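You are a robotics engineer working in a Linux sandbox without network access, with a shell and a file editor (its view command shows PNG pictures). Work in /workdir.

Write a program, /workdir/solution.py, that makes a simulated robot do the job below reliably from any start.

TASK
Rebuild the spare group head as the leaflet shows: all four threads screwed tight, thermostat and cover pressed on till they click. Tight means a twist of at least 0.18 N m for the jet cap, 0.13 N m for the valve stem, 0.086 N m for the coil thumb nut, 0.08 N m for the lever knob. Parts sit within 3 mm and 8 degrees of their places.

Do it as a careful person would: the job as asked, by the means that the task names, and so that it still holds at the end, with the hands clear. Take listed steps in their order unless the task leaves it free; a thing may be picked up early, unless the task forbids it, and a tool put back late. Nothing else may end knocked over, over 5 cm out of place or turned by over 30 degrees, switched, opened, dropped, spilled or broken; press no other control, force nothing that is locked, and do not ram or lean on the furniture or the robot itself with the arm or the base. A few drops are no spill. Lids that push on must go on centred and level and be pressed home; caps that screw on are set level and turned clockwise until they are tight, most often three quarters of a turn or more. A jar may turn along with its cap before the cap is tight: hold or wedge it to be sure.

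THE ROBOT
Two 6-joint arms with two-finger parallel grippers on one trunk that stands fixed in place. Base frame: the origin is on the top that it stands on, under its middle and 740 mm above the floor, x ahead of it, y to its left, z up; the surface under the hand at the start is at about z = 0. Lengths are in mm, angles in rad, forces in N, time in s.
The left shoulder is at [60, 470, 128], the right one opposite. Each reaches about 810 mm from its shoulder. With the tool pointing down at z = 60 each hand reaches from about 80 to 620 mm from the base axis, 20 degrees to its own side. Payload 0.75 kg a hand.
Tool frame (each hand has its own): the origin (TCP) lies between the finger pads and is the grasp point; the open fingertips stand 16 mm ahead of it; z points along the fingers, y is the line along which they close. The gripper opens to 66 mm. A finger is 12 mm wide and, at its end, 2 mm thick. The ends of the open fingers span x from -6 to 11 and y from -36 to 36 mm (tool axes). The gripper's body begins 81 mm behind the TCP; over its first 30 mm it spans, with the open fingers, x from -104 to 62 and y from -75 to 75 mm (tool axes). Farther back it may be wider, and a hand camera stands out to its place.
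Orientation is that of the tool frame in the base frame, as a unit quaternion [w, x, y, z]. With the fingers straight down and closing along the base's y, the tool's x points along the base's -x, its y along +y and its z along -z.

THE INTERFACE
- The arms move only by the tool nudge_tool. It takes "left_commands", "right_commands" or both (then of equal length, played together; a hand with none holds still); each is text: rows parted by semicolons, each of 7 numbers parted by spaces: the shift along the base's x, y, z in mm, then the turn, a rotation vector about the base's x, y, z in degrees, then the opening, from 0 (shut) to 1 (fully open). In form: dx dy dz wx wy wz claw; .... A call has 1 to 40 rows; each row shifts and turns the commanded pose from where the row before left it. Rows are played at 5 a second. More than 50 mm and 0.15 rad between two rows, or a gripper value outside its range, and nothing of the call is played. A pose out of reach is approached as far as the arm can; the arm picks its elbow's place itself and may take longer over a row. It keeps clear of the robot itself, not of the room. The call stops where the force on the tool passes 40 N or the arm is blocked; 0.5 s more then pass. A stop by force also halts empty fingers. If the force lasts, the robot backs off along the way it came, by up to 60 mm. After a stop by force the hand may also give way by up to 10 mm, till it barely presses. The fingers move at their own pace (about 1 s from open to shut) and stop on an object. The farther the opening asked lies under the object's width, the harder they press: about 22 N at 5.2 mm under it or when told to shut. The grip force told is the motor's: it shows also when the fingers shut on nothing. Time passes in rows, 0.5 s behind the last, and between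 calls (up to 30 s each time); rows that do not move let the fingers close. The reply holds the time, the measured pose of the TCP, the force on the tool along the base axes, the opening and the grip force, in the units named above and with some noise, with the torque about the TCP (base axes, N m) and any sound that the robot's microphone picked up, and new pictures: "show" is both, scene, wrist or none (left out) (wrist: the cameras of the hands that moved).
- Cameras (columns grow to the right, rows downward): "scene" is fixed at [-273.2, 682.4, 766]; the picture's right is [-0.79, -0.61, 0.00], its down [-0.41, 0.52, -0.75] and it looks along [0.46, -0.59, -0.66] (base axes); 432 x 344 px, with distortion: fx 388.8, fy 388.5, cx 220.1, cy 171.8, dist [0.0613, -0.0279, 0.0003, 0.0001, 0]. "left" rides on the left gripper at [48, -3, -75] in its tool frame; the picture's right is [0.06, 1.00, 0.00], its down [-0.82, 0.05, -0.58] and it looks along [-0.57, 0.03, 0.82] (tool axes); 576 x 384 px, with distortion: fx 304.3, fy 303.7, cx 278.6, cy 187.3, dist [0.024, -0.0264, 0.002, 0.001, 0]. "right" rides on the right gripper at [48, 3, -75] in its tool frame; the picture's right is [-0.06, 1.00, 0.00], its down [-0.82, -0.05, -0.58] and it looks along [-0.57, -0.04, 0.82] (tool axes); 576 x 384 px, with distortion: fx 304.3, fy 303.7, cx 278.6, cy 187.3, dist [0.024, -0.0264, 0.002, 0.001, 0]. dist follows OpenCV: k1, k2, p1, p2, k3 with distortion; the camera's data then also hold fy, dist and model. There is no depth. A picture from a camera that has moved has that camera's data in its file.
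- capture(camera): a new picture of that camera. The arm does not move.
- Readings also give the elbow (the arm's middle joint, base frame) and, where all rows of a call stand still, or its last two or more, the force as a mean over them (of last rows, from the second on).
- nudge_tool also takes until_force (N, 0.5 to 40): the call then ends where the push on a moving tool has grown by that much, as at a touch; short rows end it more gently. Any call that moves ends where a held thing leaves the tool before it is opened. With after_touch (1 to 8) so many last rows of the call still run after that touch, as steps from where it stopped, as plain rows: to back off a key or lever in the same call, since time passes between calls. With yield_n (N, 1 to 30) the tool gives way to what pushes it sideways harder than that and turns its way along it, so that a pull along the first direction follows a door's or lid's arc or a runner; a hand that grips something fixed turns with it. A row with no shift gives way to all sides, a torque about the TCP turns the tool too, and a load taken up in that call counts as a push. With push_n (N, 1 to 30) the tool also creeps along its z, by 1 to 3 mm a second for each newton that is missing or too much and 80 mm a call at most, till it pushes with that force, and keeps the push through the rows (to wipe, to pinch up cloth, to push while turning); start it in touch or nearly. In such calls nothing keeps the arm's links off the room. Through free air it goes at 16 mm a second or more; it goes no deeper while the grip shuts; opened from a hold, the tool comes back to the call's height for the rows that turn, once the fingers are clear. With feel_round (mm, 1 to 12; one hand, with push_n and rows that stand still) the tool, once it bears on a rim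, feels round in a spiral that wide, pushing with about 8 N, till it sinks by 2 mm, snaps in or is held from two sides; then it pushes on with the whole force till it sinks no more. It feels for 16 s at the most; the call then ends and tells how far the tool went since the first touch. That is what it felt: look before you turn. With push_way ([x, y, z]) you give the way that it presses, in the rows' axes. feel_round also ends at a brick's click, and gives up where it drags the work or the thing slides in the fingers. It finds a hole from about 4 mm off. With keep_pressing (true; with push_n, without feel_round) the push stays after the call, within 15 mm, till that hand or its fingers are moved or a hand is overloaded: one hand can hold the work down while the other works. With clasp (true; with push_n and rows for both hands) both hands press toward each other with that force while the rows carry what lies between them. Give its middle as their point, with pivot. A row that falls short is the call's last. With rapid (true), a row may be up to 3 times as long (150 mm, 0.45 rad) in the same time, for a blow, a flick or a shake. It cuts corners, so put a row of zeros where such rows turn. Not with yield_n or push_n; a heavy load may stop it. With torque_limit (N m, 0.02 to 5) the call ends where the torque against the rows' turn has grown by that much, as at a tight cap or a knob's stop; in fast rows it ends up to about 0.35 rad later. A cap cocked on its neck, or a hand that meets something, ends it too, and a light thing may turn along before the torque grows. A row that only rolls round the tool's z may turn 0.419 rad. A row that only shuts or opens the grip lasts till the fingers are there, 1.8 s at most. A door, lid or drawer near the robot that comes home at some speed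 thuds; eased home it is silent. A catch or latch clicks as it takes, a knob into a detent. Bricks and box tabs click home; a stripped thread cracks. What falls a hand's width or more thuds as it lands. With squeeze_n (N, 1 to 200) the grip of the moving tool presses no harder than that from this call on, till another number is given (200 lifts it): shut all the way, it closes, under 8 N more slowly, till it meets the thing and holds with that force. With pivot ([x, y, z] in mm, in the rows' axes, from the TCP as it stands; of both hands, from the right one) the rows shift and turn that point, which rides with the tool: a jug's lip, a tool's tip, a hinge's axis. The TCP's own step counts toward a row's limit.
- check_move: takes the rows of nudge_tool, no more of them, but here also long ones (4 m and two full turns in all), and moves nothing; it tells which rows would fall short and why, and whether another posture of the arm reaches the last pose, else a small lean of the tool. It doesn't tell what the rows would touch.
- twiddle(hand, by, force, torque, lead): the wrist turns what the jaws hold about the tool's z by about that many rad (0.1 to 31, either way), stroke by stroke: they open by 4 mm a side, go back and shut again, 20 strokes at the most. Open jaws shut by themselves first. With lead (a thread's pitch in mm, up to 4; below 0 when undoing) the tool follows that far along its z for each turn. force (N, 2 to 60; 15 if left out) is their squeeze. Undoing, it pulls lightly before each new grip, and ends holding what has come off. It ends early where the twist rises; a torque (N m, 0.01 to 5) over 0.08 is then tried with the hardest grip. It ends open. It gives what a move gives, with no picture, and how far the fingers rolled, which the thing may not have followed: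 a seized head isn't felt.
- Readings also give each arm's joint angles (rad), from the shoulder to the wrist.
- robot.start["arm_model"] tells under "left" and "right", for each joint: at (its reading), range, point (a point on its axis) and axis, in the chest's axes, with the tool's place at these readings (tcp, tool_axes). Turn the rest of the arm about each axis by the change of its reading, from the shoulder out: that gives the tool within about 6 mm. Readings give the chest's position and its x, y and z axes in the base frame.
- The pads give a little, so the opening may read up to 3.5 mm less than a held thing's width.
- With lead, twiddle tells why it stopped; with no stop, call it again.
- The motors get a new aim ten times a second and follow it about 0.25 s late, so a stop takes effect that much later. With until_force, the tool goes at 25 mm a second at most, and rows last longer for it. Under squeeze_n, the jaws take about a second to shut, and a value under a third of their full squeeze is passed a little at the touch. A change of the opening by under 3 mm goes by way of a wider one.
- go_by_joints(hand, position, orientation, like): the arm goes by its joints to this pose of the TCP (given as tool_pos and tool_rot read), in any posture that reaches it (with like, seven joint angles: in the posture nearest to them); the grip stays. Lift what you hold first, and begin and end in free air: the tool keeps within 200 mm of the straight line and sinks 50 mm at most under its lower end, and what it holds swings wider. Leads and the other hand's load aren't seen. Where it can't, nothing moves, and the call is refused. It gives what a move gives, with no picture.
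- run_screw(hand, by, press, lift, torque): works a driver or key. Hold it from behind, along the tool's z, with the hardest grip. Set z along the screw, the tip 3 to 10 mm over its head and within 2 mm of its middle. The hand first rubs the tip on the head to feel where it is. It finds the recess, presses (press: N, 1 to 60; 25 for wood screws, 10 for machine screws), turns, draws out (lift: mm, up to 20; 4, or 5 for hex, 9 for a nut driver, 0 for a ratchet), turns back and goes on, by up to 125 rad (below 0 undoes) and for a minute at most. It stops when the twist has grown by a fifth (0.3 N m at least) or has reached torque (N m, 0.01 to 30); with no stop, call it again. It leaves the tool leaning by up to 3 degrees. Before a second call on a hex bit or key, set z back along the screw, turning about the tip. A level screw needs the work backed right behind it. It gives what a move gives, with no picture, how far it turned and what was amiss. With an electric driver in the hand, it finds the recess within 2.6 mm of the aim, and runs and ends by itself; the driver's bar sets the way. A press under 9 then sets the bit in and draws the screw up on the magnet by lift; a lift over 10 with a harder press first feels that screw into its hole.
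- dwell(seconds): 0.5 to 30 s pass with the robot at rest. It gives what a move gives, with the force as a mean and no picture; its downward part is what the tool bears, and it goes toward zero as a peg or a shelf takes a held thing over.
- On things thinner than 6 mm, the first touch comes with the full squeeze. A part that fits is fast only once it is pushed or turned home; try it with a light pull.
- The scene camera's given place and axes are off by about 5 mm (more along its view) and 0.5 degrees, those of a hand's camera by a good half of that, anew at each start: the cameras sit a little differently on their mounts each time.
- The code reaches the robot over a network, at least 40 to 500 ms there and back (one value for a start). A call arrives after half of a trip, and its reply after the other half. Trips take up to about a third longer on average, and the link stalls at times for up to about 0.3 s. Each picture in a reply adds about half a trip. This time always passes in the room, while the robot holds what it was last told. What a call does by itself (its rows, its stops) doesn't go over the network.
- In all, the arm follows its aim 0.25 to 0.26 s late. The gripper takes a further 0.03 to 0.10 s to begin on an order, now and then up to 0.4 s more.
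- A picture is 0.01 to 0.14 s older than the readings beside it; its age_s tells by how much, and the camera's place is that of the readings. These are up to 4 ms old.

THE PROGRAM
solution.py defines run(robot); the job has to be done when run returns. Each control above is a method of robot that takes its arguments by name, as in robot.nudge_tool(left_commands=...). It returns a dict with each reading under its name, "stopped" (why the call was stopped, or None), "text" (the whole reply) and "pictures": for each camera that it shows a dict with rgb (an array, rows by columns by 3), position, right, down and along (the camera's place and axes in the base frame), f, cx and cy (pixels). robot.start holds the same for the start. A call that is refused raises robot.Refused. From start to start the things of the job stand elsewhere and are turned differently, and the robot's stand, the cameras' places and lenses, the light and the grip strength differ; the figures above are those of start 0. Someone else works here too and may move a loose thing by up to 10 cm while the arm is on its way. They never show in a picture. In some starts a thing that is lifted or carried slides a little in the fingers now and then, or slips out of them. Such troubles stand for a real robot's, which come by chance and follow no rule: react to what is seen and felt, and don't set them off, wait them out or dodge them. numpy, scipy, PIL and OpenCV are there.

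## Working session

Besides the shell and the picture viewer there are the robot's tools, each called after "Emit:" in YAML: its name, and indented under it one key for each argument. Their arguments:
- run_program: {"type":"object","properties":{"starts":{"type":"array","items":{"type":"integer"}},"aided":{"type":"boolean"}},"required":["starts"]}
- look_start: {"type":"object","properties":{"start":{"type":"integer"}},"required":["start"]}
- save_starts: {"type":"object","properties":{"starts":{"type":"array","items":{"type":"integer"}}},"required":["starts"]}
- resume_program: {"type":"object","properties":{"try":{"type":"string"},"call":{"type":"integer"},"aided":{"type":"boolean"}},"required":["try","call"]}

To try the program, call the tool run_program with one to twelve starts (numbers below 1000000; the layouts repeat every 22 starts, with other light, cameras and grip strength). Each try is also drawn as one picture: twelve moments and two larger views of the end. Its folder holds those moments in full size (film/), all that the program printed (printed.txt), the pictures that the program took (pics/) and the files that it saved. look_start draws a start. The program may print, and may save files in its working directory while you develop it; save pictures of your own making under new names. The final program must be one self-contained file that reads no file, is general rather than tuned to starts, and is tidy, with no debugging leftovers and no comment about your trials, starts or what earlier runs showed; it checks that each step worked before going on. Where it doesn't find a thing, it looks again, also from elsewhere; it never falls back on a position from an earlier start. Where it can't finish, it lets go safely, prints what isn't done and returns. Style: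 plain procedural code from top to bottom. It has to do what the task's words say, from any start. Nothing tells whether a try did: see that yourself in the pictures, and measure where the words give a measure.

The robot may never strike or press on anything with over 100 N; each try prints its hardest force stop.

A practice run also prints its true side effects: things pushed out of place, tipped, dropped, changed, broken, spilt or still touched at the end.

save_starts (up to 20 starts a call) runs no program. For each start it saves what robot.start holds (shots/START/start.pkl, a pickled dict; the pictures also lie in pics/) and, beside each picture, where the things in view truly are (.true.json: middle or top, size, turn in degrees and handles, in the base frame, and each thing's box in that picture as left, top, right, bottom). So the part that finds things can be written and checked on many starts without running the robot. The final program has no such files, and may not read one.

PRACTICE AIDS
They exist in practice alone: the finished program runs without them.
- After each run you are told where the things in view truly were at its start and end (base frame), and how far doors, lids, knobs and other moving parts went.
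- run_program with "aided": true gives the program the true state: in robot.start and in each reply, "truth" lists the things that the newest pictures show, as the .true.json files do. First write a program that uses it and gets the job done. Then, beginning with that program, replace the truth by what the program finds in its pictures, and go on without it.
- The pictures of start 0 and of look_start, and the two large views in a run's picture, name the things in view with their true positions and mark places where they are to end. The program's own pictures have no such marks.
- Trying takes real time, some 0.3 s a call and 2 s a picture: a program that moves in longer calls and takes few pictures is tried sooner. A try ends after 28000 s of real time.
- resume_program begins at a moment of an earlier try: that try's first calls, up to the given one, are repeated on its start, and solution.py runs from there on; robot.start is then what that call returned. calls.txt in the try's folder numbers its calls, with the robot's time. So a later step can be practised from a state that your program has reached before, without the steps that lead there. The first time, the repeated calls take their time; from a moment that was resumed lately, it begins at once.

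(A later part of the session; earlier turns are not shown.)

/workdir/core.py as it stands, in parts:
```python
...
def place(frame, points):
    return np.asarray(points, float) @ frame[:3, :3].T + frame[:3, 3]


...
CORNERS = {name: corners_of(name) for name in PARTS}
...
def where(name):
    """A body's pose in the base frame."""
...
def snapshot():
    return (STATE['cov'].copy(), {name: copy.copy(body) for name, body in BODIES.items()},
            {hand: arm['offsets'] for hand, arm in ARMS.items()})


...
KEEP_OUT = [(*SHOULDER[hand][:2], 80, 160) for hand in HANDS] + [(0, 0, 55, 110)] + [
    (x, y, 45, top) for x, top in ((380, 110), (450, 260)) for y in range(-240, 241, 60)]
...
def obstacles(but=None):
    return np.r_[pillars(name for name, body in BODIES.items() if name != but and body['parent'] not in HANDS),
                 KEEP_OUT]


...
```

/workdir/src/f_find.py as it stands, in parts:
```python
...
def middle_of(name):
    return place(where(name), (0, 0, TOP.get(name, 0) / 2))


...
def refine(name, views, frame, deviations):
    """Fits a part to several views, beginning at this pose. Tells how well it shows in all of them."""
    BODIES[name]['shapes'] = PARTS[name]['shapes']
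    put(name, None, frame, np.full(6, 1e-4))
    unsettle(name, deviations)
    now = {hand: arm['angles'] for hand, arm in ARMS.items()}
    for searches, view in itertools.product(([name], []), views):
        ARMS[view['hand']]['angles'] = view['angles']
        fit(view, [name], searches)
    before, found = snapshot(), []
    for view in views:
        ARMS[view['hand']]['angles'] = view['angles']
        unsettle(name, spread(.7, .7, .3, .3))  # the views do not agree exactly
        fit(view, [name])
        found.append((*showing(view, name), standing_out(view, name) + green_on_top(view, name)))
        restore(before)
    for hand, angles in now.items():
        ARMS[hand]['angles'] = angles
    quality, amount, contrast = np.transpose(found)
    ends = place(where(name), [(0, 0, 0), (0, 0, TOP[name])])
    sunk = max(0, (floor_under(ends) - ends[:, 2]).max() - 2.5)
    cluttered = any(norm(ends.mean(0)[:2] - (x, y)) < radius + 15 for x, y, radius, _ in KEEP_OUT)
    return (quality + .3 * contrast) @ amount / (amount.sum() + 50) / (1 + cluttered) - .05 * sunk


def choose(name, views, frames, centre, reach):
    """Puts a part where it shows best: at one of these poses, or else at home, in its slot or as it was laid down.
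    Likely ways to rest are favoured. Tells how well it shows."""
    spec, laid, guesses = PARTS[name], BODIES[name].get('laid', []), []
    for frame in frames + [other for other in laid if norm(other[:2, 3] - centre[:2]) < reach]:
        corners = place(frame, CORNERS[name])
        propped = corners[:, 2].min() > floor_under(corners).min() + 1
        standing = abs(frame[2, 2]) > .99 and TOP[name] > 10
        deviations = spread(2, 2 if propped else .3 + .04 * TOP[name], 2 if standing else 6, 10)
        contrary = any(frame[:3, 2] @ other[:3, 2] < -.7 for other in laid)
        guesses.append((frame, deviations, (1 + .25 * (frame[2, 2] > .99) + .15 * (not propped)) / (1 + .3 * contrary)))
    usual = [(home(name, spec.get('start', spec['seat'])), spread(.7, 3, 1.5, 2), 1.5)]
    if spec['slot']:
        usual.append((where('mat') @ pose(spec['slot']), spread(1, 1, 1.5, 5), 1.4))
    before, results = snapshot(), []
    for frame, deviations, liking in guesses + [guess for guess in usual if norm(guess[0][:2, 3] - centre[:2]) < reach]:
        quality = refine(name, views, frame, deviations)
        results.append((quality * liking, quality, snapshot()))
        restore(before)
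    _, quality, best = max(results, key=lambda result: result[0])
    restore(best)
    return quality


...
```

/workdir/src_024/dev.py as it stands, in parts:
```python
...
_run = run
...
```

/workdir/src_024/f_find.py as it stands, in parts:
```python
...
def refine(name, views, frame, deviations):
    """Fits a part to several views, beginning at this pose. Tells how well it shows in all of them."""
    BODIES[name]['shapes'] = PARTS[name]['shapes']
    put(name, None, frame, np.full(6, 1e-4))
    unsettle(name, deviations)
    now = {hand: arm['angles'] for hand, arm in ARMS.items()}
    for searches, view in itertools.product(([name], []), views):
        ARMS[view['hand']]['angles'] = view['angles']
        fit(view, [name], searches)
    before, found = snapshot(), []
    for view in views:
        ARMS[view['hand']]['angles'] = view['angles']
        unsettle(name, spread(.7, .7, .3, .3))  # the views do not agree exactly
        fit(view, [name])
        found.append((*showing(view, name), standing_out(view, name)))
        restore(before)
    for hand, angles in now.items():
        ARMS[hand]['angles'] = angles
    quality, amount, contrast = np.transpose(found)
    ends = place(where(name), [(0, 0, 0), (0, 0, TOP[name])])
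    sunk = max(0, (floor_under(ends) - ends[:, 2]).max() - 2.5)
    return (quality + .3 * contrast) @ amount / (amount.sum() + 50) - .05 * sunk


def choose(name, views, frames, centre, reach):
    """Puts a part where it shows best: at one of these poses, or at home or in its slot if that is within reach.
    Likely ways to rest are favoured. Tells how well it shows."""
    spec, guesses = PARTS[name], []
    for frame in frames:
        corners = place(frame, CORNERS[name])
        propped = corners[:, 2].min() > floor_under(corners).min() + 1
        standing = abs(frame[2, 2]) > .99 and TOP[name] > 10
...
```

```bash
cd /workdir; cat src/e_motion.py
```

```text
# ---------------------------------------------------------------- moving

JOINT_NOISE = np.array([.7, 2.5, 1.2, 3, 3.5, 2]) / 1000  # how far from its aim a driven joint comes to rest
IDLE = np.array([.5, .7, .5, .3, .3, .3])                 # how near its band's edge a joint that stands is left
LEARNING = np.array([.6, .6, .6, .3, .3, .3])             # the share of a joint's miss that is allowed for next time
STIFFNESS = np.array([43, 265, 227, 10, 37, 10]) * 1000.   # N mm per rad
ROUGH = spread(1.2, 1.2, .2, .5)                          # what counts as equally bad errors on the way ...
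FINE = spread(.4, .5, 1, 2)                               # ... just before a touch ...
UPRIGHT = spread(.5, .8, .25, 1)                          # ... and along a part or its socket
PLACE_ONLY = spread(1, 1, 1e4, 1e4)
FINGERTIPS = rise(TIP)
COMFORT = np.array([(-2.6, -.75, 1.1, -1.2, .7, -2.5), (2.6, 1.1, 2.75, 1.2, 1.95, 2.5)])
STRETCHED = .55                                           # an elbow straighter than this is hard to steer
# Kept clear of, as upright cylinders (x, y, radius, top): the robot's own feet and the stretch where the leaflet leans.
KEEP_OUT = [(*SHOULDER[hand][:2], 80, 160) for hand in HANDS] + [(0, 0, 55, 110)] + [
    (x, y, 45, top) for x, top in ((380, 110), (450, 260)) for y in range(-240, 241, 60)]


class Trouble(Exception):
    """A step did not work; it can be tried again."""


class Unfinished(Exception):
    """The job cannot go on."""


def call(control, **arguments):
    reply = getattr(STATE['robot'], control)(**arguments)
    take_readings(reply)
    STATE['heard'] += [sound for sound in ('snap', 'pop') if sound in reply.get('heard', '')]
    return reply


def slack(hand, angles):
    """By friction each joint rests anywhere in a band beside its command: the bands' middles and half widths."""
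    reach = norm(kinematics(hand, angles)[0][:2, 3] - SHOULDER[hand][:2])
    return (np.array([0, .07 * reach - 22, 5, 0, 1, 0]) / 1000 + ARMS[hand]['sag'],
            np.array([3.3, 5 + .03 * reach, 5.5, 3.5, 4, 1.5]) / 1000)


def lead(hand):
    """Per joint, from -1 to 1: toward which edge of its band the command pulls it."""
    arm = ARMS[hand]
    middle, half = slack(hand, arm['angles'])
    return np.clip((arm['command'] + middle - arm['angles']) / half, -1, 1)


def rows_between(hand, first, second):
    step = difference(kinematics(hand, second)[0], kinematics(hand, first)[0])
    count = int(max(norm(step[:3]) / 48, norm(step[3:]) / .145)) + 1
    return [np.r_[step[:3], step[3:] / DEG] / count] * count


def as_commands(hand, rows):
    claw = ARMS[hand]['claw']
    return {hand + '_commands': ';'.join(' '.join('%.4f' % value for value in (*row, claw)) for row in rows)}


def resting_command(hand):
    """The command in the middle of each joint's band. A stop leaves the command about there."""
    angles = ARMS[hand]['angles']
    return angles - slack(hand, angles)[0]


def follow(hand, path, take_up=.0005, opening=None, rest=1, touch=False, relax=False, **options):
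    """Plays a path of joint angles, each command set ahead of its joint by the friction band."""
    arm = ARMS[hand]
    if any(angles[2] < min(STRETCHED, arm['angles'][2]) for angles in path):
        raise Trouble(f'the {hand} arm does not reach that far')
    if opening is not None:
        arm['claw'] = float(np.clip(opening / FULL_OPENING, 0, 1))
    previous, side, command, rows = arm['angles'], lead(hand), arm['command'], []
    for angles in path:
        driven = abs(angles - previous) > 1e-5
        side = np.clip(side + 2 * (angles - previous) / take_up * len(path) ** .5, -1, 1)
        middle, half = slack(hand, angles)
        aim = np.where(driven | relax, angles - middle + half * side * np.where(driven, 1, IDLE), command)
        rows += rows_between(hand, command, aim)
        previous, command = angles, aim
    rows += [np.zeros(6)] * rest
    start = arm['angles']
    for first in range(0, len(rows), 40):
        reply = call('nudge_tool', **as_commands(hand, rows[first:first + 40]), **options)
        if reply['stopped'] or 'out of reach' in reply['text']:
            arm.update(command=resting_command(hand), adrift=True)
            if 'left the tool' in (reply['stopped'] or ''):
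                raise Trouble('it slipped out of the fingers')
            return False
    arm['command'] = command
    if path and not touch:
        asked, missed = previous - start, driven * (arm['angles'] - previous)
        stuck = driven & (abs(asked) > .0005) & ((arm['angles'] - start) * asked < .3 * asked ** 2)
        if arm['adrift']:
            arm.update(command=command + missed, adrift=False)
        else:
            arm['sag'] = arm['sag'] + LEARNING * (missed.clip(-.015, .015) - .4 * stuck * side * half)
    return True


def anchor_command(hand):
    """Sets the commanded pose outright, to where the tool is, so that it is known exactly."""
    reply = STATE['reply']
    angles = ARMS[hand]['angles']
    call('go_by_joints', hand=hand, position=reply[hand + '_tool_pos'], orientation=reply[hand + '_tool_rot'],
         like=reply[hand + '_joint angles'])
    ARMS[hand].update(command=angles, adrift=False)


def solve(hand, angles, goal, carried, tolerance=ROUGH, free=slice(None)):
    """The joint readings, near these, at which a frame that rides with the tool comes closest to a goal."""
    angles = angles.copy()
    for _ in range(25):
        tool, columns = kinematics(hand, angles + ARMS[hand]['offsets'])
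        frame = tool @ BODIES[hand]['pose'] @ carried
        rates = rates_at(columns, frame)[:, free] / tolerance[:, None]
        step = np.linalg.lstsq(rates, difference(goal, frame) / tolerance, rcond=None)[0]
        angles[free] += step / max(1, norm(step) / .3)
        if norm(step) < 1e-4:
            break
    return angles


def miss(hand, goal, carried):
    return difference(goal, where(hand) @ carried)


def joint_rates(hand, carried):
    arm = ARMS[hand]
    return rates_at(kinematics(hand, arm['angles'] + arm['offsets'])[1], where(hand) @ carried)


def steer(hand, goal, carried, tolerance=UPRIGHT, pace=8., **options):
    """A short straight move. Joints that would have to turn back through their friction band stay as they are,
    where the others can make up for them."""
    start = where(hand) @ carried
    error = difference(goal, start)
    rates = joint_rates(hand, carried) / tolerance[:, None]
    side, half = lead(hand), slack(hand, ARMS[hand]['angles'])[1]

    def cost(free):
        step = np.linalg.lstsq(rates[:, free], error / tolerance, rcond=None)[0]
        doubt = (JOINT_NOISE[free] + .1 * half[free] * abs(np.sign(step) - side[free])) * norm(rates[:, free], axis=0)
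        return norm(rates[:, free] @ step - error / tolerance) ** 2 + norm(doubt) ** 2

    free = min((list(joints) for size in range(1, 7) for joints in itertools.combinations(range(6), size)), key=cost)
    count = int(max(norm(error[:3]) / pace, norm(error[3:]) / .1)) + 1
    path = [ARMS[hand]['angles']]
    for row in range(count):
        path.append(solve(hand, path[-1], between(start, goal, (row + 1) / count), carried, tolerance, free))
    return follow(hand, path[1:], **options)


def settle(hand, goal, carried, across, up, tries=5):
    """Corrects until the carried frame lies this close to its goal."""
    for attempt in range(tries + 1):
        error = miss(hand, goal, carried)
        if norm(error[:2]) < across and abs(error[2]) < up:
            return True
        if attempt == tries or not steer(hand, goal, carried, ROUGH if norm(error[:2]) > 3 else FINE):
            return False


def line_up(hand, goal, carried, within=.3, tries=6):
    """Sets waist and elbow so that the shoulder alone will lower the carried frame onto its goal."""
    for attempt in range(tries + 1):
        angles, rates = ARMS[hand]['angles'], joint_rates(hand, carried)
        aim = solve(hand, angles, goal, carried, PLACE_ONLY, [0, 1, 2])
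        aside = abs(aim - angles) * norm(rates[:2] - np.outer(rates[:2, 1], rates[2] / rates[2, 1]), axis=0)
        if norm(aside) < within + .03 * attempt:
            return True
        if attempt == tries or not follow(hand, [np.where(aside > within / 2, aim, angles)]):
            return False


def lower(hand, depth, carried, pace=3., **options):
    """Lowers the carried frame by the shoulder alone."""
    step = np.eye(6)[1] * depth / -joint_rates(hand, carried)[2, 1]
    shares = np.linspace(0, 1, int(abs(depth) / pace) + 2)[1:]
    return follow(hand, [ARMS[hand]['angles'] + share * step for share in shares], touch=True, **options)


def press(hand, force, carried):
    """Pushes straight down on the carried frame with a force, reached in steps. No force lets the arm go slack."""
    angles = ARMS[hand]['angles']
    bend = -force * joint_rates(hand, carried)[2] / STIFFNESS
    return follow(hand, [angles + share * bend for share in np.linspace(0, 1, int(force / 4) + 2)[1:]], touch=True,
                  relax=True)


def ease(hand):
    """Sets each command to the middle of its joint's band, where the arm neither pushes nor creeps."""
    aim = resting_command(hand)
    call('nudge_tool', **as_commands(hand, rows_between(hand, ARMS[hand]['command'], aim)))
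    ARMS[hand]['command'] = aim


def wrist_angle(hand):
    """How far the last joint stands clockwise, seen from above."""
    return CLOCKWISE[hand] * ARMS[hand]['angles'][5]


def roll(hand, angle, **options):
    """Turns the last joint alone until its command stands at this angle, clockwise."""
    arm = ARMS[hand]
    turn = angle - CLOCKWISE[hand] * arm['command'][5]
    count = int(abs(turn) / .4) + 1
    row = np.r_[0, 0, 0, kinematics(hand, arm['command'])[0][:3, 2] * turn / count / DEG]
    stopped = call('nudge_tool', **as_commands(hand, [row] * count), **options)['stopped']
    arm['command'] = resting_command(hand) if stopped else np.r_[arm['command'][:5], CLOCKWISE[hand] * angle]
    return not stopped


def twist(hand):
    """The torque with which the hand turns clockwise, in N m."""
    return -np.dot(STATE['reply'][hand + '_torque'], kinematics(hand, ARMS[hand]['angles'])[0][:3, 2])


def lift(hand, height, **options):
    return steer(hand, rise(height) @ where(hand) @ FINGERTIPS, FINGERTIPS, **options)


def pillars(names):
    """These things as upright cylinders: rows of x, y, radius and top."""
    rows = []
    for name in names:
        frame = where(name)
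        for shape in BODIES[name]['shapes']:
            if 'profile' in shape:
                for radius, height in shape['profile']:
                    x, y, z = place(frame, shape['centre'] + (0, 0, height))
                    rows.append((x, y, radius, z + radius * norm(frame[2, :2])))
            elif name in PARTS:
                corners = place(frame, shape['corners'])
                middle = corners.mean(0)[:2]
                rows.append((*middle, norm(corners[:, :2] - middle, axis=1).max(), corners[:, 2].max()))
    rows = np.reshape(rows, (-1, 4))
    covered = ((norm(rows[:, None, :2] - rows[:, :2], axis=2) < 1) & (rows[:, None, 2:] <= rows[:, 2:] + .01).all(2)
               & (rows[:, None, 2:].sum(2) < rows[:, 2:].sum(1)))
    return rows[~covered.any(1)]


def obstacles(but=None):
    return np.r_[pillars(name for name, body in BODIES.items() if name != but and body['parent'] not in HANDS),
                 KEEP_OUT]


def travel(hand, goal, carried=FINGERTIPS, berth=75., **options):
    """A long move: up over what stands between, across and down. The carried frame is the lowest thing moved."""
    arm, start, things = ARMS[hand], where(hand) @ carried, obstacles()[:-len(KEEP_OUT)]
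    line = np.linspace(start[:2, 3], goal[:2, 3], 30)
    near = norm(line[:, None] - things[:, :2], axis=2).min(0) - things[:, 2] < berth
    height = things[near, 3].max(initial=0) + 22
    corners = [start, *(rise(max(0, height - end[2, 3])) @ end for end in (start, goal)), goal]
    path = [arm['angles']]
    for first, second in zip(corners, corners[1:]):
        origin, step = path[-1], difference(second, first)
        swing = posture(hand, second @ inv(BODIES[hand]['pose'] @ carried)) - arm['offsets'] - origin
        size = max(norm(step[:3]) / 32, norm(step[3:]) / .11, abs(swing).max() / .16)
        if size > .1:
            for share in np.linspace(0, 1, int(size) + 3)[1:]:
                share = (share + np.sin(np.pi / 2 * share) ** 2) / 2
                frame = kinematics(hand, origin + share * swing + arm['offsets'])[0] @ BODIES[hand]['pose'] @ carried
                frame[:3, 3] = first[:3, 3] + share * step[:3]
                path.append(solve(hand, origin + share * swing, frame, carried))
    if not follow(hand, path[1:], take_up=.015, rest=2, **options) and (
            STATE['reply']['stopped'] or norm(miss(hand, goal, carried)[:3]) > 15):
        raise Trouble(STATE['reply']['stopped'] or f'the {hand} hand did not get there')


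def strain(hand, tool):
    """How far a tool pose takes the joints out of their comfortable ranges."""
    angles = posture(hand, tool) - ARMS[hand]['offsets']
    return norm((angles - angles.clip(*COMFORT)) / .06) ** 2 + 4 * (1 - np.cos(angles[5]))


def reachable(hand, tools):
    """Whether the arm can take the tool to each of these poses in turn."""
    previous = ARMS[hand]['command']
    poses = [kinematics(hand, previous)[0]]
    for tool in tools:
        angles = posture(hand, tool) - ARMS[hand]['offsets']
        if angles[2] < STRETCHED + .1:
            return False
        count = int(abs(angles - previous).max() / .8) + 2
        line = np.linspace(poses[-1][:3, 3], kinematics(hand, angles)[0][:3, 3], count)
        for position, step in list(zip(line, np.linspace(previous, angles, count)))[1:]:
            poses.append(kinematics(hand, step)[0])
            poses[-1][:3, 3] = position
        previous = angles
    rows = [difference(second, first) / (1, 1, 1, DEG, DEG, DEG) for first, second in zip(poses, poses[1:])]
    return 'fall short' not in STATE['robot'].check_move(**as_commands(hand, rows))['text']


def fingers(hand, opening, **options):
    return follow(hand, [], opening=opening, **options)


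def floor_under(spots):
    """The height of the known surface under each of these points."""
    heights = np.zeros(len(spots))
    for name in ('mat', 'head'):
        inside = place(inv(where(name)), spots)[:, :2]
        corners = BODIES[name]['shapes'][0]['corners'][:, :2]
        heights[((inside > corners.min(0)) & (inside < corners.max(0))).all(1)] = MAT_TOP
    heights[norm(inside, axis=1) < 54] = DISC_TOP
    return heights


def crowding(tool, opening, things):
    """How hard the hand would crowd the things, and the surface under it, at this tool pose."""
    rungs = np.linspace(FINGER[:4], FINGER[4:], 12).reshape(4 * 12, 3)
    knuckle = list(itertools.product(np.linspace(-30, 26, 6), np.linspace(5, 50, 5), [-39]))
    body = list(itertools.product(np.linspace(-104, 62, 12), np.linspace(-75, 75, 10), [-78]))
    camera = [(66, y, -62) for y in (-24, 0, 24)]
    points = place(tool, np.vstack([*both_fingers(rungs, opening), *both_fingers(knuckle, opening), body, camera]))
    things = things[things[:, 3] > points[:, 2].min() - 8]
    gap = np.maximum(cdist(points[:, :2], things[:, :2]) - things[:, 2], points[:, 2:] - things[:, 3])
    return ((8 - gap.min(0)).clip(0) ** 2).sum() + 10 * max(0, (floor_under(points) - points[:, 2]).max()) ** 2
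```

```bash
cd /workdir; cat src/c_filter.py src/d_vision.py; cat fake.py; cat dv.py; ls runs | tail -30; du -sh runs; df -h /workdir
```

```text
# ---------------------------------------------------------------- the filter

WOBBLE = np.array([.3, .3, .3, .12 * DEG, .12 * DEG, .12 * DEG])  # what fixed joint offsets leave unexplained


def spread(across, up, tilt, turn):
    """Standard deviations of a pose, the angles given in degrees."""
    return np.array([across, across, up, tilt * DEG, tilt * DEG, turn * DEG])


def add_unknowns(deviations):
    count = len(STATE['cov'])
    STATE['cov'] = np.pad(STATE['cov'], (0, 6))
    STATE['cov'][count:, count:] = np.diag(np.square(deviations))
    return slice(count, count + 6)


def add_body(name, shapes, parent, frame, deviations):
    BODIES[name] = dict(shapes=shapes, parent=parent, pose=frame, at=add_unknowns(deviations))


def where(name):
    """A body's pose in the base frame."""
    if name is None:
        return np.eye(4)
    if name in HANDS:
        return kinematics(name, ARMS[name]['angles'] + ARMS[name]['offsets'])[0] @ BODIES[name]['pose']
    return where(BODIES[name]['parent']) @ BODIES[name]['pose']


def dependence(name):
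    """How the filter's unknowns move a body in the base frame."""
    if name is None:
        return np.zeros((6, len(STATE['cov'])))
    result = dependence(BODIES[name]['parent'])
    result[:, BODIES[name]['at']] += adjoint(where(name))
    if name in HANDS:
        result[:, ARMS[name]['at']] += kinematics(name, ARMS[name]['angles'] + ARMS[name]['offsets'])[1]
    return result


def relative(name, other):
    """How the filter's unknowns move a body against another, in the first one's axes."""
    return adjoint(inv(where(name))) @ (dependence(name) - dependence(other))


def correct(change):
    for body in BODIES.values():
        body['pose'] = body['pose'] @ pose(*change[body['at']].reshape(2, 3))
    for arm in ARMS.values():
        arm['offsets'] = arm['offsets'] + change[arm['at']]


def attach(name, parent):
    """Lets a body ride with another parent from now on."""
    mapping = np.eye(len(STATE['cov']))
    mapping[BODIES[name]['at']] = relative(name, parent)
    STATE['cov'] = mapping @ STATE['cov'] @ mapping.T
    BODIES[name].update(pose=inv(where(parent)) @ where(name), parent=parent)


def put(name, parent, frame, deviations):
    """Starts a body's estimate afresh."""
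    at = BODIES[name]['at']
    STATE['cov'][at, :] = STATE['cov'][:, at] = 0
    STATE['cov'][at, at] = np.diag(np.square(deviations))
    BODIES[name].update(pose=frame, parent=parent)


def loosen(name, deviations, about=np.eye(4)):
    """Admits that a body may have moved; the deviations hold in a frame given in the body's own."""
    at, root = BODIES[name]['at'], adjoint(about) * deviations
    STATE['cov'][at, at] += root @ root.T


def measure(rows, errors, deviations):
    cov = STATE['cov']
    gain = cov @ rows.T @ inv(rows @ cov @ rows.T + np.diag(np.square(deviations)))
    STATE['cov'] = cov - gain @ rows @ cov
    correct(gain @ errors)


def snapshot():
    return (STATE['cov'].copy(), {name: copy.copy(body) for name, body in BODIES.items()},
            {hand: arm['offsets'] for hand, arm in ARMS.items()})


def restore(saved):
    STATE['cov'] = saved[0].copy()
    for name, body in saved[1].items():
        BODIES[name].update(body)
    for hand, offsets in saved[2].items():
        ARMS[hand]['offsets'] = offsets


def take_readings(reply):
    STATE['reply'] = reply
    for hand, arm in ARMS.items():
        angles = joint_angles(reply, hand)
        kept = np.exp(-abs(angles - arm['angles']).sum() / .6)
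        at = BODIES[hand]['at']
        STATE['cov'][at, :] *= kept
        STATE['cov'][:, at] *= kept
        loosen(hand, WOBBLE * np.sqrt(1 - kept ** 2))
        BODIES[hand]['pose'] = between(np.eye(4), BODIES[hand]['pose'], kept)
        arm.update(angles=angles, opening=reply[hand + '_grip_width'])


def begin(robot):
    STATE.update(robot=robot, reply=robot.start, heard=[], clicked=set(), strayed=set(), guesses=0,
                 cov=np.zeros((0, 0)), random=np.random.default_rng(0))
    BODIES.clear()
    for hand, side in zip(HANDS, (1, -1)):
        angles = joint_angles(robot.start, hand)
        ARMS[hand] = dict(angles=angles, command=angles, adrift=False, sag=np.zeros(6), offsets=np.zeros(6), claw=1.,
                          at=add_unknowns(np.full(6, 2 * DEG)), opening=robot.start[hand + '_grip_width'])
        add_body(hand, [], None, np.eye(4), WOBBLE)
        right, along = np.array([.0598 * side, .99821, 0]), np.array([-.5736, .03436 * side, .81841])
        mount = pose((47.6, -2.8 * side, -75.6))
        mount[:3, :3] = np.c_[right, np.cross(along, right), along]
        add_body(hand + ' camera', [], hand, mount, spread(2, 3.5, .25, .25))


# ---------------------------------------------------------------- seeing

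DIRECTIONS = 8      # edge directions told apart in a search
CHANCE = .3         # an edge found this well speaks neither for nor against a thing
OPPONENT = np.array([(.33, .5, .3), (.4, -.5, .3), (.27, 0, -.6)], np.float32)  # brightness and two colour contrasts


def make_view(hand, picture):
    image = cv2.GaussianBlur(picture['rgb'].astype(np.float32) @ OPPONENT, (0, 0), .6)
    hands = {side: finger_solids(ARMS[side]['opening']) + [GRIPPER] * (side != hand) for side in HANDS}
    return dict(picture, hand=hand, camera=hand + ' camera', hands=hands, image=image, maps={},
                slopes=(cv2.Scharr(image, -1, 1, 0) / 32, cv2.Scharr(image, -1, 0, 1) / 32))


def pixels(view, points):
    """Where points in the camera's frame show in the picture."""
    depth = points[..., 2].clip(1)
    x, y = points[..., 0] / depth, points[..., 1] / depth
    k1, k2, p1, p2 = (float(k) for k in view['dist'][:4])
    square = np.minimum(x * x + y * y, 2)
    scale = 1 + square * (k1 + k2 * square)
    return np.stack([view['f'] * (x * scale + 2 * p1 * x * y + p2 * (square + 2 * x * x)) + view['cx'],
                     view['fy'] * (y * scale + 2 * p2 * x * y + p1 * (square + 2 * y * y)) + view['cy']], -1)


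def in_picture(view, spots, margin):
    return ((spots > margin) & (spots < np.array(view['rgb'].shape[1::-1]) - 1 - margin)).all(-1)


def visible_edges(view, names, spacing=3.):
    """The outline points of these bodies that the camera should see, as arrays over the points."""
    camera = where(view['camera'])
    eye, to_camera = camera[:3, 3], inv(camera)
    rows = [np.zeros((0, 9))]
    for index, name in enumerate(names):
        frame = where(name)
        step = spacing * max(90, norm(frame[:3, 3] - eye)) / view['f']
        for shape in BODIES[name]['shapes']:
            found = outline(shape, place(inv(frame), eye), step)
            rows.append(np.c_[place(frame, found[:, :3]), found[:, 3:6] @ frame[:3, :3].T, found[:, 6],
                              np.tile([index, len(rows)], (len(found), 1))])
    rows = np.vstack(rows)
    inside = place(to_camera, rows[:, :3])
    rows = rows[(inside[:, 2] > 30) & in_picture(view, pixels(view, inside), 4)]
    for name in [name for name, body in BODIES.items() if body['shapes'] or name in HANDS]:
        to_body = inv(where(name))
        for shape in BODIES[name]['shapes'] or view['hands'][name]:
            rows = rows[~hides(shape, place(to_body, eye), place(to_body, rows[:, :3]))]
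    points = rows[:, :3]
    spots = pixels(view, place(to_camera, points))
    rates = np.stack([pixels(view, place(to_camera, points + step)) - spots for step in .01 * np.eye(3)], -1) / .01
    along = np.einsum('nij,nj->ni', rates, rows[:, 3:6])
    normals = np.c_[-along[:, 1], along[:, 0]] / (norm(along, axis=1)[:, None] + 1e-9)
    return dict(points=points, spots=spots, normals=normals, rates=rates, weight=rows[:, 6],
                body=rows[:, 7].astype(int), shape=rows[:, 8].astype(int))


def edges_across(view, spots, normals, reach):
    """The edges of the picture along each normal: their distances, and their strengths from 0 to 1."""
    distance = np.arange(-reach - .5, reach + .6, .5)
    path = spots[:, None] + distance[:, None] * normals[:, None]
    nx, ny = normals[:, None, :1], normals[:, None, 1:]
    beside = np.concatenate([-ny, nx], -1)
    dx, dy = (sum(cv2.remap(slope, (path + k * beside).astype(np.float32), None, cv2.INTER_CUBIC,
                            borderMode=cv2.BORDER_REPLICATE) for k in (-1, 0, 1)) / 3 for slope in view['slopes'])
    across, along = norm(dx * nx + dy * ny, axis=2), norm(dy * nx - dx * ny, axis=2)
    before, here, after = across[:, :-2], across[:, 1:-1], across[:, 2:]
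    peak = (here > before) & (here >= after)
    power = (here - 1.5 * along[:, 1:-1]).clip(0) ** 2
    return (distance[1:-1] + peak * .25 * (after - before) / np.maximum(2 * here - before - after, 1e-6),
            peak * power / (power + 9))


def edge_maps(view, blur):
    """Per direction, how strongly each pixel lies on an edge of that direction rather than in clutter."""
    maps = view['maps']
    if not maps:
        dx, dy = view['slopes']
        xx, xy, yy = (np.einsum('ijk,ijk->ij', a, b) for a, b in ((dx, dx), (dx, dy), (dy, dy)))
        across = [np.sqrt(abs(float(np.cos(a)) ** 2 * xx + float(np.sin(2 * a)) * xy + float(np.sin(a)) ** 2 * yy))
                  for a in np.arange(DIRECTIONS) * np.pi / DIRECTIONS]
        power = (np.array(across) - 2 * np.roll(across, DIRECTIONS // 2, axis=0)).clip(0) ** 2
        strength = power / (power + 12)
        maps[0] = strength - strength.mean(0)
    if blur not in maps:
        maps[blur] = np.array([cv2.GaussianBlur(layer, (0, 0), blur) for layer in maps[0]]) * np.hypot(1, blur / 1.5)
    return maps[blur]


def search(view, name, members):
    """The correction under which a body's outline, and that of its members, best lies on edges of the picture.

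    Poses are drawn from what the filter allows; the best are kept and varied on ever sharper edges."""
    random, rows, frame = STATE['random'], relative(name, view['camera']), where(name)
    cov = rows @ STATE['cov'] @ rows.T + 1e-12 * np.eye(6)
    seen = visible_edges(view, members)
    if len(seen['weight']) < 8:
        return np.zeros(len(STATE['cov']))
    picks = random.permutation(len(seen['weight']))[:250]
    points, weight = place(inv(frame), seen['points'][picks]), seen['weight'][picks]
    rates = seen['rates'][picks] @ frame[:3, :3]
    rates = np.concatenate([rates, np.cross(points[:, None], rates)], -1).reshape(-1, 6)
    sight = rates.T @ rates / len(points)
    sizes = np.sqrt(np.linalg.eigvals(cov @ sight).real.clip(0))
    if sizes.max() < 2:
        return np.zeros(len(STATE['cov']))
    normals = seen['normals'][picks]
    direction = np.arctan2(normals[:, 1], normals[:, 0])
    to_camera = inv(where(view['camera'])) @ frame
    blurs = [blur for blur in (6, 6, 3, 3) if blur < sizes.max()] + [1.5, 1.5]
    count = int(np.clip(40 * np.prod(np.maximum(1, sizes / blurs[0])), 300, 8000))
    poses = 1.3 * random.standard_normal((count, 6)) @ np.linalg.cholesky(cov).T
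    for blur in blurs:
        turns = to_camera[:3, :3] @ Rotation.from_rotvec(poses[:, 3:]).as_matrix()
        moved = (points @ turns.transpose(0, 2, 1) + place(to_camera, poses[:, :3])[:, None]).astype(np.float32)
        spots = pixels(view, moved)
        inside = in_picture(view, spots, 0)
        spots = np.where(inside[..., None], spots + .5, 0).astype(int)
        turned = direction + (poses[:, 3:] @ to_camera[2, :3])[:, None]
        layer = np.rint(turned * DIRECTIONS / np.pi).astype(int) % DIRECTIONS
        score = (edge_maps(view, blur)[layer, spots[..., 1], spots[..., 0]] * inside) @ weight / weight.sum()
        best = poses[np.argsort(.003 * ((poses @ inv(cov)) * poses).sum(1) - score)[:40]]
        jitter = np.linalg.cholesky(inv(4 * inv(cov) + 6 * sight / blur ** 2))
        poses = np.r_[best, np.repeat(best, 10, axis=0) + random.standard_normal((400, 6)) @ jitter.T]
    return STATE['cov'] @ rows.T @ inv(cov) @ best[0]


def fit(view, names, searches=()):
    """Updates the filter with the outlines of these bodies.

    Returns for each how well its edges were found (0 to 1) and how many points of it were in view."""
    cov, total = STATE['cov'], np.zeros(len(STATE['cov']))
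    for name in searches:
        change = search(view, name, [n for n in names if name in (n, BODIES[n]['parent'])])
        correct(change)
        total += change
    for widths in ((3, 2.5, 2, 1.5), (1.5, 1.2, 1, 1)):
        seen = visible_edges(view, names)
        if not len(seen['weight']):
            return {name: (0., 0) for name in names}
        distance, strength = edges_across(view, seen['spots'], seen['normals'], int(2.5 * widths[0] + 1))
        push = np.einsum('ni,nij->nj', seen['normals'], seen['rates'])
        push = np.c_[push, np.cross(seen['points'], push)]
        rates, camera = np.zeros((len(push), len(cov))), dependence(view['camera'])
        for index in np.unique(seen['body']):
            own = seen['body'] == index
            rates[own] = push[own] @ (dependence(names[index]) - camera)
        shared = .015 * np.bincount(seen['shape'])[seen['shape']]   # the points of one shape err together
        change = np.zeros(len(cov))
        for width in widths:
            belief = strength * np.exp(-.5 * ((distance - (rates @ change)[:, None]) / width) ** 2)
            support = belief.sum(1)
            weight = seen['weight'] * support / (support + .25) / ((.5 * width) ** 2 + shared)
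            shrink = np.eye(len(cov)) + cov @ (rates.T * weight) @ rates
            wanted = (belief * distance).sum(1) / (support + 1e-9)
            change = np.linalg.solve(shrink, cov @ (rates.T @ (weight * wanted)) - total)
        correct(change)
        total += change
        if abs(rates @ change).max() < .3:
            break
    cov = np.linalg.solve(shrink, cov)
    STATE['cov'] = (cov + cov.T) / 2
    view['seen'] = dict(seen, found=belief.max(1), spots=seen['spots'] + seen['normals'] * (rates @ change)[:, None])
    amount = np.bincount(seen['body'], seen['weight'], len(names))
    found = np.bincount(seen['body'], seen['weight'] * belief.max(1), len(names))
    return {name: (found[i] / (amount[i] + 1e-9), amount[i]) for i, name in enumerate(names)}


def checked_edges(view, names):
    """The visible edges of these bodies, each point with its weight times how much better than chance it shows."""
    seen = visible_edges(view, names)
    seen['gain'] = seen['weight']
    if len(seen['weight']):
        distance, strength = edges_across(view, seen['spots'], seen['normals'], 3)
        seen['gain'] = seen['weight'] * ((strength * np.exp(-.5 * distance ** 2)).max(1) - CHANCE)
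    return seen


def by_direction(normals):
    """Shares of each edge point in four directions, so that a lone straight edge cannot pass for an outline."""
    return (normals @ np.array([(1, .707, 0, -.707), (0, .707, 1, .707)])) ** 2


def showing(view, name):
    """How well a part shows where it is believed to be, above chance, and how many points of it are in view.
    Edges that it shares with other things count for nothing; edges that it should hide count against it."""
    own, shapes, to_part = checked_edges(view, [name]), BODIES[name]['shapes'], inv(where(name))
    BODIES[name]['shapes'] = []
    rest = checked_edges(view, [other for other, body in BODIES.items() if body['shapes']])
    BODIES[name]['shapes'] = shapes
    apart = own['spots'][:, None] - rest['spots']
    shared = ((norm(apart, axis=2) < 2.5) & (abs((apart * rest['normals']).sum(2)) < 1.2)
              & (abs(own['normals'] @ rest['normals'].T) > .92))
    eye, points = place(to_part, where(view['camera'])[:3, 3]), place(to_part, rest['points'])
    hidden = np.any([hides(shape, eye, points) for shape in shapes], axis=0) & ~shared.any(0)
    shares, amount = by_direction(own['normals']), own['weight'].sum()
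    weakest = min((own['gain'] * ~shared.any(1)) @ shares / (own['weight'] @ shares + 2))
    return weakest - max(0, rest['gain'] @ hidden) / (amount + 4), amount


def calibrate_mount(hand):
    """Finds how the camera sits on its hand from the outline of the open fingers."""
    view = make_view(hand, STATE['reply']['pictures'][hand])
    BODIES[hand]['shapes'] = finger_edges(ARMS[hand]['opening'])
    quality = fit(view, [hand], [hand])[hand][0]
    BODIES[hand]['shapes'] = []
    return quality > .6
# crude offline robot, only to catch exceptions
import pickle,numpy as np,os,sys
os.makedirs('/tmp/fk',exist_ok=True); src=open('/workdir/solution.py').read(); st=pickle.load(open('/workdir/shots/0/start.pkl','rb')); os.chdir('/tmp/fk'); os.system('rm -f *')
G={}; exec(src,G)
class R:
    Refused=KeyError
    start=st
    def __init__(s): s.r=dict(st); s.q={h:G['joint_angles'](st,h) for h in('left','right')}; s.a=dict(s.q)
    def nudge_tool(s,show=None,**k):
        s.r=dict(s.r)
        for h in s.q:
            if h+'_commands' in k:
                for row in k[h+'_commands'].split(';'):
                    v=np.array(row.split(),float); assert np.linalg.norm(v[:3])<=50 and np.linalg.norm(v[3:6])<24
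                    T=G['kinematics'](h,s.q[h])[0]; g=G['pose'](turn=np.radians(v[3:6]))@T; g[:3,3]=T[:3,3]+v[:3]
                    for _ in range(4): T,c=G['kinematics'](h,s.q[h]); s.q[h]=s.q[h]+np.linalg.solve(G['rates_at'](c,T),G['difference'](g,T))
                    re=np.linalg.norm(T[:2,3]-G['SHOULDER'][h][:2]); m=s.q[h]+np.array([0,.07*re-22,5,0,1,0])/1000+np.random.randn(6)*.0007; w=np.array([3.3,5+.03*re,5.5,3.5,4,1.5])/1000; s.a[h]=np.clip(s.a[h],m-w,m+w)
                    s.r['clock']+=.2; s.r[h+'_grip_width']=v[6]*66 or G['PARTS'][G['DEV']['part']]['width']
                T=G['kinematics'](h,s.a[h])[0]; s.r[h+'_tool_pos']=T[:3,3]; s.r[h+'_tool_rot']=np.roll(G['Rotation'].from_matrix(T[:3,:3]).as_quat(),1); s.r[h+'_joint angles']=np.insert(s.a[h],2,0)
        s.r['heard']='snap'; s.r['stopped']='torque' if 'torque_limit' in k else None; s.r['left_torque']=s.r['right_torque']=[0,0,.4]
        return s.r
    def capture(s,**k): return s.r
    twiddle=dwell=go_by_joints=capture
    def check_move(s,**k): return dict(text='')
G["look"]=lambda *a,**k: 1.
G["locate"]=lambda *a,**k: True
G["run"](R())
import re,sys,numpy as np
for run in sys.argv[1:]:
    print('---',run); out=[]; miss=0
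    for l in open('runs/%s/log.txt'%run):
        m=re.match(r'  SR (\w)\w+ ([a-z ]+) \[(.*?)\] (\w+) -> (\S+) at \[(.*?)\] tilt (\d+) axis \[(.*?)\] t(\d+) cpu \d+ (.*)',l)
        if m:
            h,n,c,k,q,p,t,ax,T,tr=m.groups(); p=np.array(p.split(),float); tr=eval(tr); q=float(q)
            if q<=.03 and k=='far': miss+=1; continue
            b=min(tr,key=lambda x:np.linalg.norm(x[1]-p)) if tr else None
            out.append('%s%s %s %.2f %s/%s%s'%('(%d miss) '%miss if miss else '',h,k,q,p.round().astype(int).tolist(),t,' T%s/%s'%([int(x) for x in b[1]],b[2]) if b and (k=='near' or 0) else '')); miss=0
        elif l.startswith('DROP'): out.append('DROP '+l.split('row')[1].split('from')[0].strip())
        elif l.startswith('  grasp'): out.append('g'+re.sub(r'turn |lean |checks |swing ','',l[7:].strip()))
        elif l.startswith('== set_down'): out.append('SETDOWN')
        elif l.startswith('   !') and ('force on' in l): out.append('FORCE '+re.search(r'at (\d+) N',l).group(1))
        elif l.startswith('##') and 'on purpose' not in l or 'Error' in l:
            out.append(l[3:].strip().replace('Trouble: ',''))
            if 'DONE' in l or 'Unfinished' in l: print(' ',' | '.join(out).replace(', ',',')); out=[]; miss=0
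    if out: print(' ',' | '.join(out))
022_start18
022_start19
022_start4
022_start5
022_start8
023_start44
023_start45
023_start46
023_start47
023_start48
023_start49
023_start50
023_start51
023_start52
023_start53
023_start54
023_start55
024_start56
024_start57
024_start58
024_start59
024_start60
024_start61
024_start62
024_start63
024_start66
024_start67
024_start68
024_start69
025_start66
9.1G	runs
Filesystem      Size  Used Avail Use% Mounted on
/dev/vda        252G   11G   71G  14% /
```

```bash
cd /workdir; cat slips.py; OPENBLAS_NUM_THREADS=1 python3 slips.py 2>&1 | tail -50 | cut -c1-170
```

```text
import glob,pickle,numpy as np,sys
def calls(d):
    with open(d+'/calls.pkl','rb') as f:
        while 1:
            try: yield pickle.load(f)
            except EOFError: return
tot=0
for d in sorted(glob.glob('runs/01[5-9]*')+glob.glob('runs/02*')):
    try: C=list(calls(d))
    except Exception: continue
    log=open(d+'/log.txt').read().split('\n')
    marks=[(int(l.split('call')[1].split()[0]),l[3:].split('  call')[0]) for l in log if l.startswith('== ')]
    for i,(n,c,k,r,a) in enumerate(C):
        if 'left the tool' in (r['stopped'] or ''):
            m=[x for x in marks if x[0]<n][-1][1]; h='left' if 'left_commands' in k else 'right'
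            if 'drop' in m or '021' in d: continue
            rows=len(k.get(h+'_commands','').split(';')); w=m.split()[-1]
            j=max(x for x in range(i) if C[x][2].get('squeeze_n')==200)
            T=None
            for n2,c2,k2,r2,a2 in C[i+1:i+14]:
                for x in r2.get('truth') or []:
                    if w in x['name'] and T is None and not(w=='jet' and 'cap' in x['name']) and w not in('seal','heater'): T=(x['centre'],x['tilt'])
            H=[x['centre'] for cc in C[:i] for x in cc[3].get('truth') or [] if 'spare' in x['name']]
            print(d[5:],m,'rows',rows,'dt %.1f since grip %.1f'%(r['clock']-C[i-1][3]['clock'],r['clock']-C[j][3]['clock']),'from',np.round(C[j][3][h+'_tool_pos']).astype(int),'stop',np.round(r[h+'_tool_pos']).astype(int),'->',T,'head',H[-1][:2] if H else '')
017_start0 insert left valve seal rows 16 dt 2.7 since grip 3.9 from [ 11 185  30] stop [ 77 114 116] -> None head [143.0, 5.0]
017_start5 insert left valve stem rows 15 dt 3.2 since grip 4.5 from [ 53 189  28] stop [139  70 138] -> ([78.0, 177.0, 38.0], 0) head [167.0, -7.0]
018_start6 insert left lever knob rows 2 dt 2.4 since grip 43.1 from [259 215  49] stop [132 -45 159] -> None head [137.0, 42.0]
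022_start13 insert left coil rows 20 dt 2.2 since grip 3.5 from [192 337  43] stop [191 318 181] -> ([157.0, 339.0, 23.0], 90) head [157.0, -18.0]
022_start13 insert left thumb nut rows 15 dt 2.6 since grip 3.9 from [195 216  27] stop [182 140 162] -> None head [157.0, -18.0]
022_start14 insert left lever knob rows 29 dt 2.6 since grip 3.9 from [249 210  40] stop [246 192 180] -> None head [167.0, -13.0]
022_start15 insert right cover rows 18 dt 2.4 since grip 3.7 from [  51 -230   47] stop [  53 -221  190] -> None head [165.0, 11.0]
022_start18 insert left plunger rows 18 dt 2.5 since grip 3.7 from [ 68 298  38] stop [ 96 227 149] -> ([67.0, 299.0, 26.0], 25) head [166.0, 16.0]
022_start5 insert left second heater rows 22 dt 4.5 since grip 5.8 from [114 338  44] stop [203  19 174] -> None head [167.0, -7.0]
022_start5 insert left second heater rows 11 dt 1.3 since grip 2.6 from [205  13  89] stop [203  11 134] -> None head [167.0, -7.0]
022_start5 insert left second heater rows 11 dt 1.3 since grip 2.6 from [208  13  88] stop [207  12 137] -> None head [168.0, -6.0]
022_start5 insert left second heater rows 11 dt 1.3 since grip 2.6 from [206  15  89] stop [206  13 139] -> None head [168.0, -6.0]
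022_start5 insert left second heater rows 11 dt 1.3 since grip 2.5 from [208  15  90] stop [208  14 136] -> None head [169.0, -5.0]
022_start5 insert left second heater rows 11 dt 1.3 since grip 2.5 from [208  16  90] stop [208  15 137] -> None head [169.0, -4.0]
022_start5 insert left second heater rows 11 dt 1.3 since grip 2.5 from [209  16  87] stop [208  13 130] -> None head [170.0, -4.0]
022_start5 insert left second heater rows 11 dt 1.5 since grip 2.7 from [210  17  86] stop [209  17 151] -> None head [170.0, -3.0]
022_start8 insert left jet cap rows 22 dt 4.5 since grip 5.7 from [ 45 328  30] stop [146 -23 141] -> ([49.0, 33.0, 14.0], 90) head [169.0, -17.0]
023_start45 set_down left valve stem rows 2 dt 1.0 since grip 5.2 from [260 318  34] stop [262 320  54] -> ([255.0, 302.0, 18.0], 99) head [147.0, 15.0]
023_start51 insert left washer rows 12 dt 3.0 since grip 4.2 from [178 142  18] stop [172  66 165] -> ([145.0, 156.0, 7.0], 31) head [173.0, 14.0]
024_start67 insert left plunger rows 40 dt 2.3 since grip 3.7 from [148 130  23] stop [144 135 140] -> ([122.0, 147.0, 6.0], 90) head [147.0, 15.0]
024_start67 set_down left valve stem rows 20 dt 2.5 since grip 3.8 from [ 70 105  31] stop [ 99 147 143] -> ([77.0, 52.0, 21.0], 100) head [147.0, 15.0]
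024_start67 set_down left valve stem rows 21 dt 5.5 since grip 6.8 from [74 48 34] stop [252 317  57] -> ([260.0, 318.0, 19.0], 100) head [147.0, 15.0]
024_start69 set_down left coil rows 2 dt 0.9 since grip 11.0 from [132 132  34] stop [262 310  56] -> ([255.0, 303.0, 23.0], 90) head [155.0, 22.0]
```

```bash
cd /workdir; python3 - <<'E'
import re
p='src/f_find.py'; s=open(p).read()
s=s.replace("""    cluttered = any(norm(ends.mean(0)[:2] - (x, y)) < radius + 15 for x, y, radius, _ in KEEP_OUT)
    return (quality + .3 * contrast) @ amount / (amount.sum() + 50) / (1 + cluttered) - .05 * sunk
""","""    return (quality + .3 * contrast) @ amount / (amount.sum() + 50) - .05 * sunk


def doubtful(name):
    \"\"\"Whether a part is believed to lie inside another thing, or close to one whose looks are not known.\"\"\"
    corners, things = place(where(name), CORNERS[name]), obstacles(name)[:-len(KEEP_OUT)]
    inside = (cdist(corners[:, :2], things[:, :2]) < things[:, 2]) & (corners[:, 2:] < things[:, 3] - 1)
    return (inside.any(1).mean() > .45
            or any(norm(middle_of(name)[:2] - (x, y)) < radius + 15 for x, y, radius, _ in KEEP_OUT))
""")
s=s.replace("""    before, results = snapshot(), []
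    for frame, deviations, liking in guesses + [guess for guess in usual if norm(guess[0][:2, 3] - centre[:2]) < reach]:
        quality = refine(name, views, frame, deviations)
        results.append""","""    before, results = snapshot(), []
    usual = [guess for guess in usual if norm(guess[0][:2, 3] - centre[:2]) < reach]
    for index, (frame, deviations, liking) in enumerate(usual + guesses):
        quality = refine(name, views, frame, deviations)
        if index >= len(usual) and doubtful(name):
            quality /= 2
        results.append""")
open(p,'w').write(s)
E
./mk.sh <<'E'
def script(robot): _run(robot)
E
time OPENBLAS_NUM_THREADS=1 python3 fake.py; tail -3 /tmp/fk/log.txt; cat ocache.py; ls /tmp/oc_* | wc -l
```

```text
1741 core.py
Stopped: the jet cap binds on its thread. Not done: jet cap, plunger, spring, valve stem, first heater, second heater, thermostat, probe, coil, washer, thumb nut, jacket, lever knob, cover.
  105 l st t94 z153.6 err  1.59 -7.08 29.44 rot -2.9 -0.6  0.1 lead +-+0-0 w60.0 F[0.6, 0.1, 0.7]
  107 l TR t97 z190.0 err  4.32 -2.45 26.95 rot -2.4  0.2  0.2 lead +-+--+ w66.0 F[0.6, 0.1, 0.7]
END calls 107 clock 96.80000000000084 cpu 14.1347476
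# run search_round offline on logged rounds; keep every refined candidate with its label
import osr; from osr import *
def truth_of(R):
    n=R['name']; T=R['truth']
    if n=='jet': T=[t for t in T if 'brass' in t[0]]
    if n=='jet cap': T=[t for t in T if t[0]=='jet cap']
    if 'seal' in n or 'heater' in n:
        others=[middle_of(m) for m in PARTS if m!=n and m.split()[-1]==n.split()[-1]]
        T=[t for t in T if min(norm(np.subtract(t[1],o)) for o in others)>14]
    return T[0] if T else None
def label(n,T):
    d=norm(middle_of(n)-T[1]); a,b=tilt(where(n))/DEG,T[2]
    if PARTS[n].get('alike'): a,b=min(a,180-a),min(b,180-b)
    return 'F' if d>22 else 'T' if d<14 and abs(a-b)<15 else 'P'
def offline(F,N):
    """a logged far round and the near round after it"""
    V=setup(dict(N or F,files=F['files']+(N['files'] if N else []))); n=F['name']; T=truth_of(N or F); k=len(F['files']); log=[]
    if T is None: return None
    feed=[V[:k],V[k:]]
    def gather(name,centre,d):
        BODIES[name].update(shapes=[],parent=None); v=feed.pop(0)
        return v if d>200 or N and norm(centre-N['centre'])<30 else []
    ch=core.choose
    def choose(*a): q=ch(*a); log.append('%.2f%s %s/%.0f'%(q,label(n,T),middle_of(n).round().astype(int).tolist(),tilt(where(n))/DEG)); return q
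    core.gather=gather; core.choose=choose
    try: core.examine(n,F['centre'])
    finally: core.choose=ch
    return '%s %-13s T%s/%s d%3.0f old %.2f %s | '%(F['run'][-2:],n,[int(x) for x in T[1]],T[2],norm(F['centre'][:2]-T[1][:2]),F['q'],N and '%.2f'%N['q'])+' | '.join(log)
if __name__=='__main__':
    i,m=map(int,sys.argv[1:3]); todo=[]
    for d in sorted(glob.glob('runs/%s*'%sys.argv[3])):
        Rs=rounds(d[5:]); seen=[]
        for F,N in zip(Rs,Rs[1:]+[None]):
            N=N if N and N['near'] and N['files'] else None
            if F['near'] or not F['files'] or not F['truth'] or (sys.argv[4:] and not any(a in F['name'] for a in sys.argv[4:])): continue
            if N or min(norm(F['centre'][:2]-t[1][:2]) for t in F['truth'])<110 and len(seen)%2:
                if not any(s['name']==F['name'] and norm(s['centre']-F['centre'])<15 for s in seen): todo.append((F,N))
            seen.append(F)
    print(len(todo))
    for F,N in todo[i::m]: print(str(offline(F,N)).replace(', ',','),flush=True)
2
real	0m14.280s
user	0m14.044s
sys	0m0.210s
```

```bash
cd /workdir; rm -rf src_026; cp -r src src_026; rm -rf runs/0[01]*/look*.pkl
```

```text
(no output)
```

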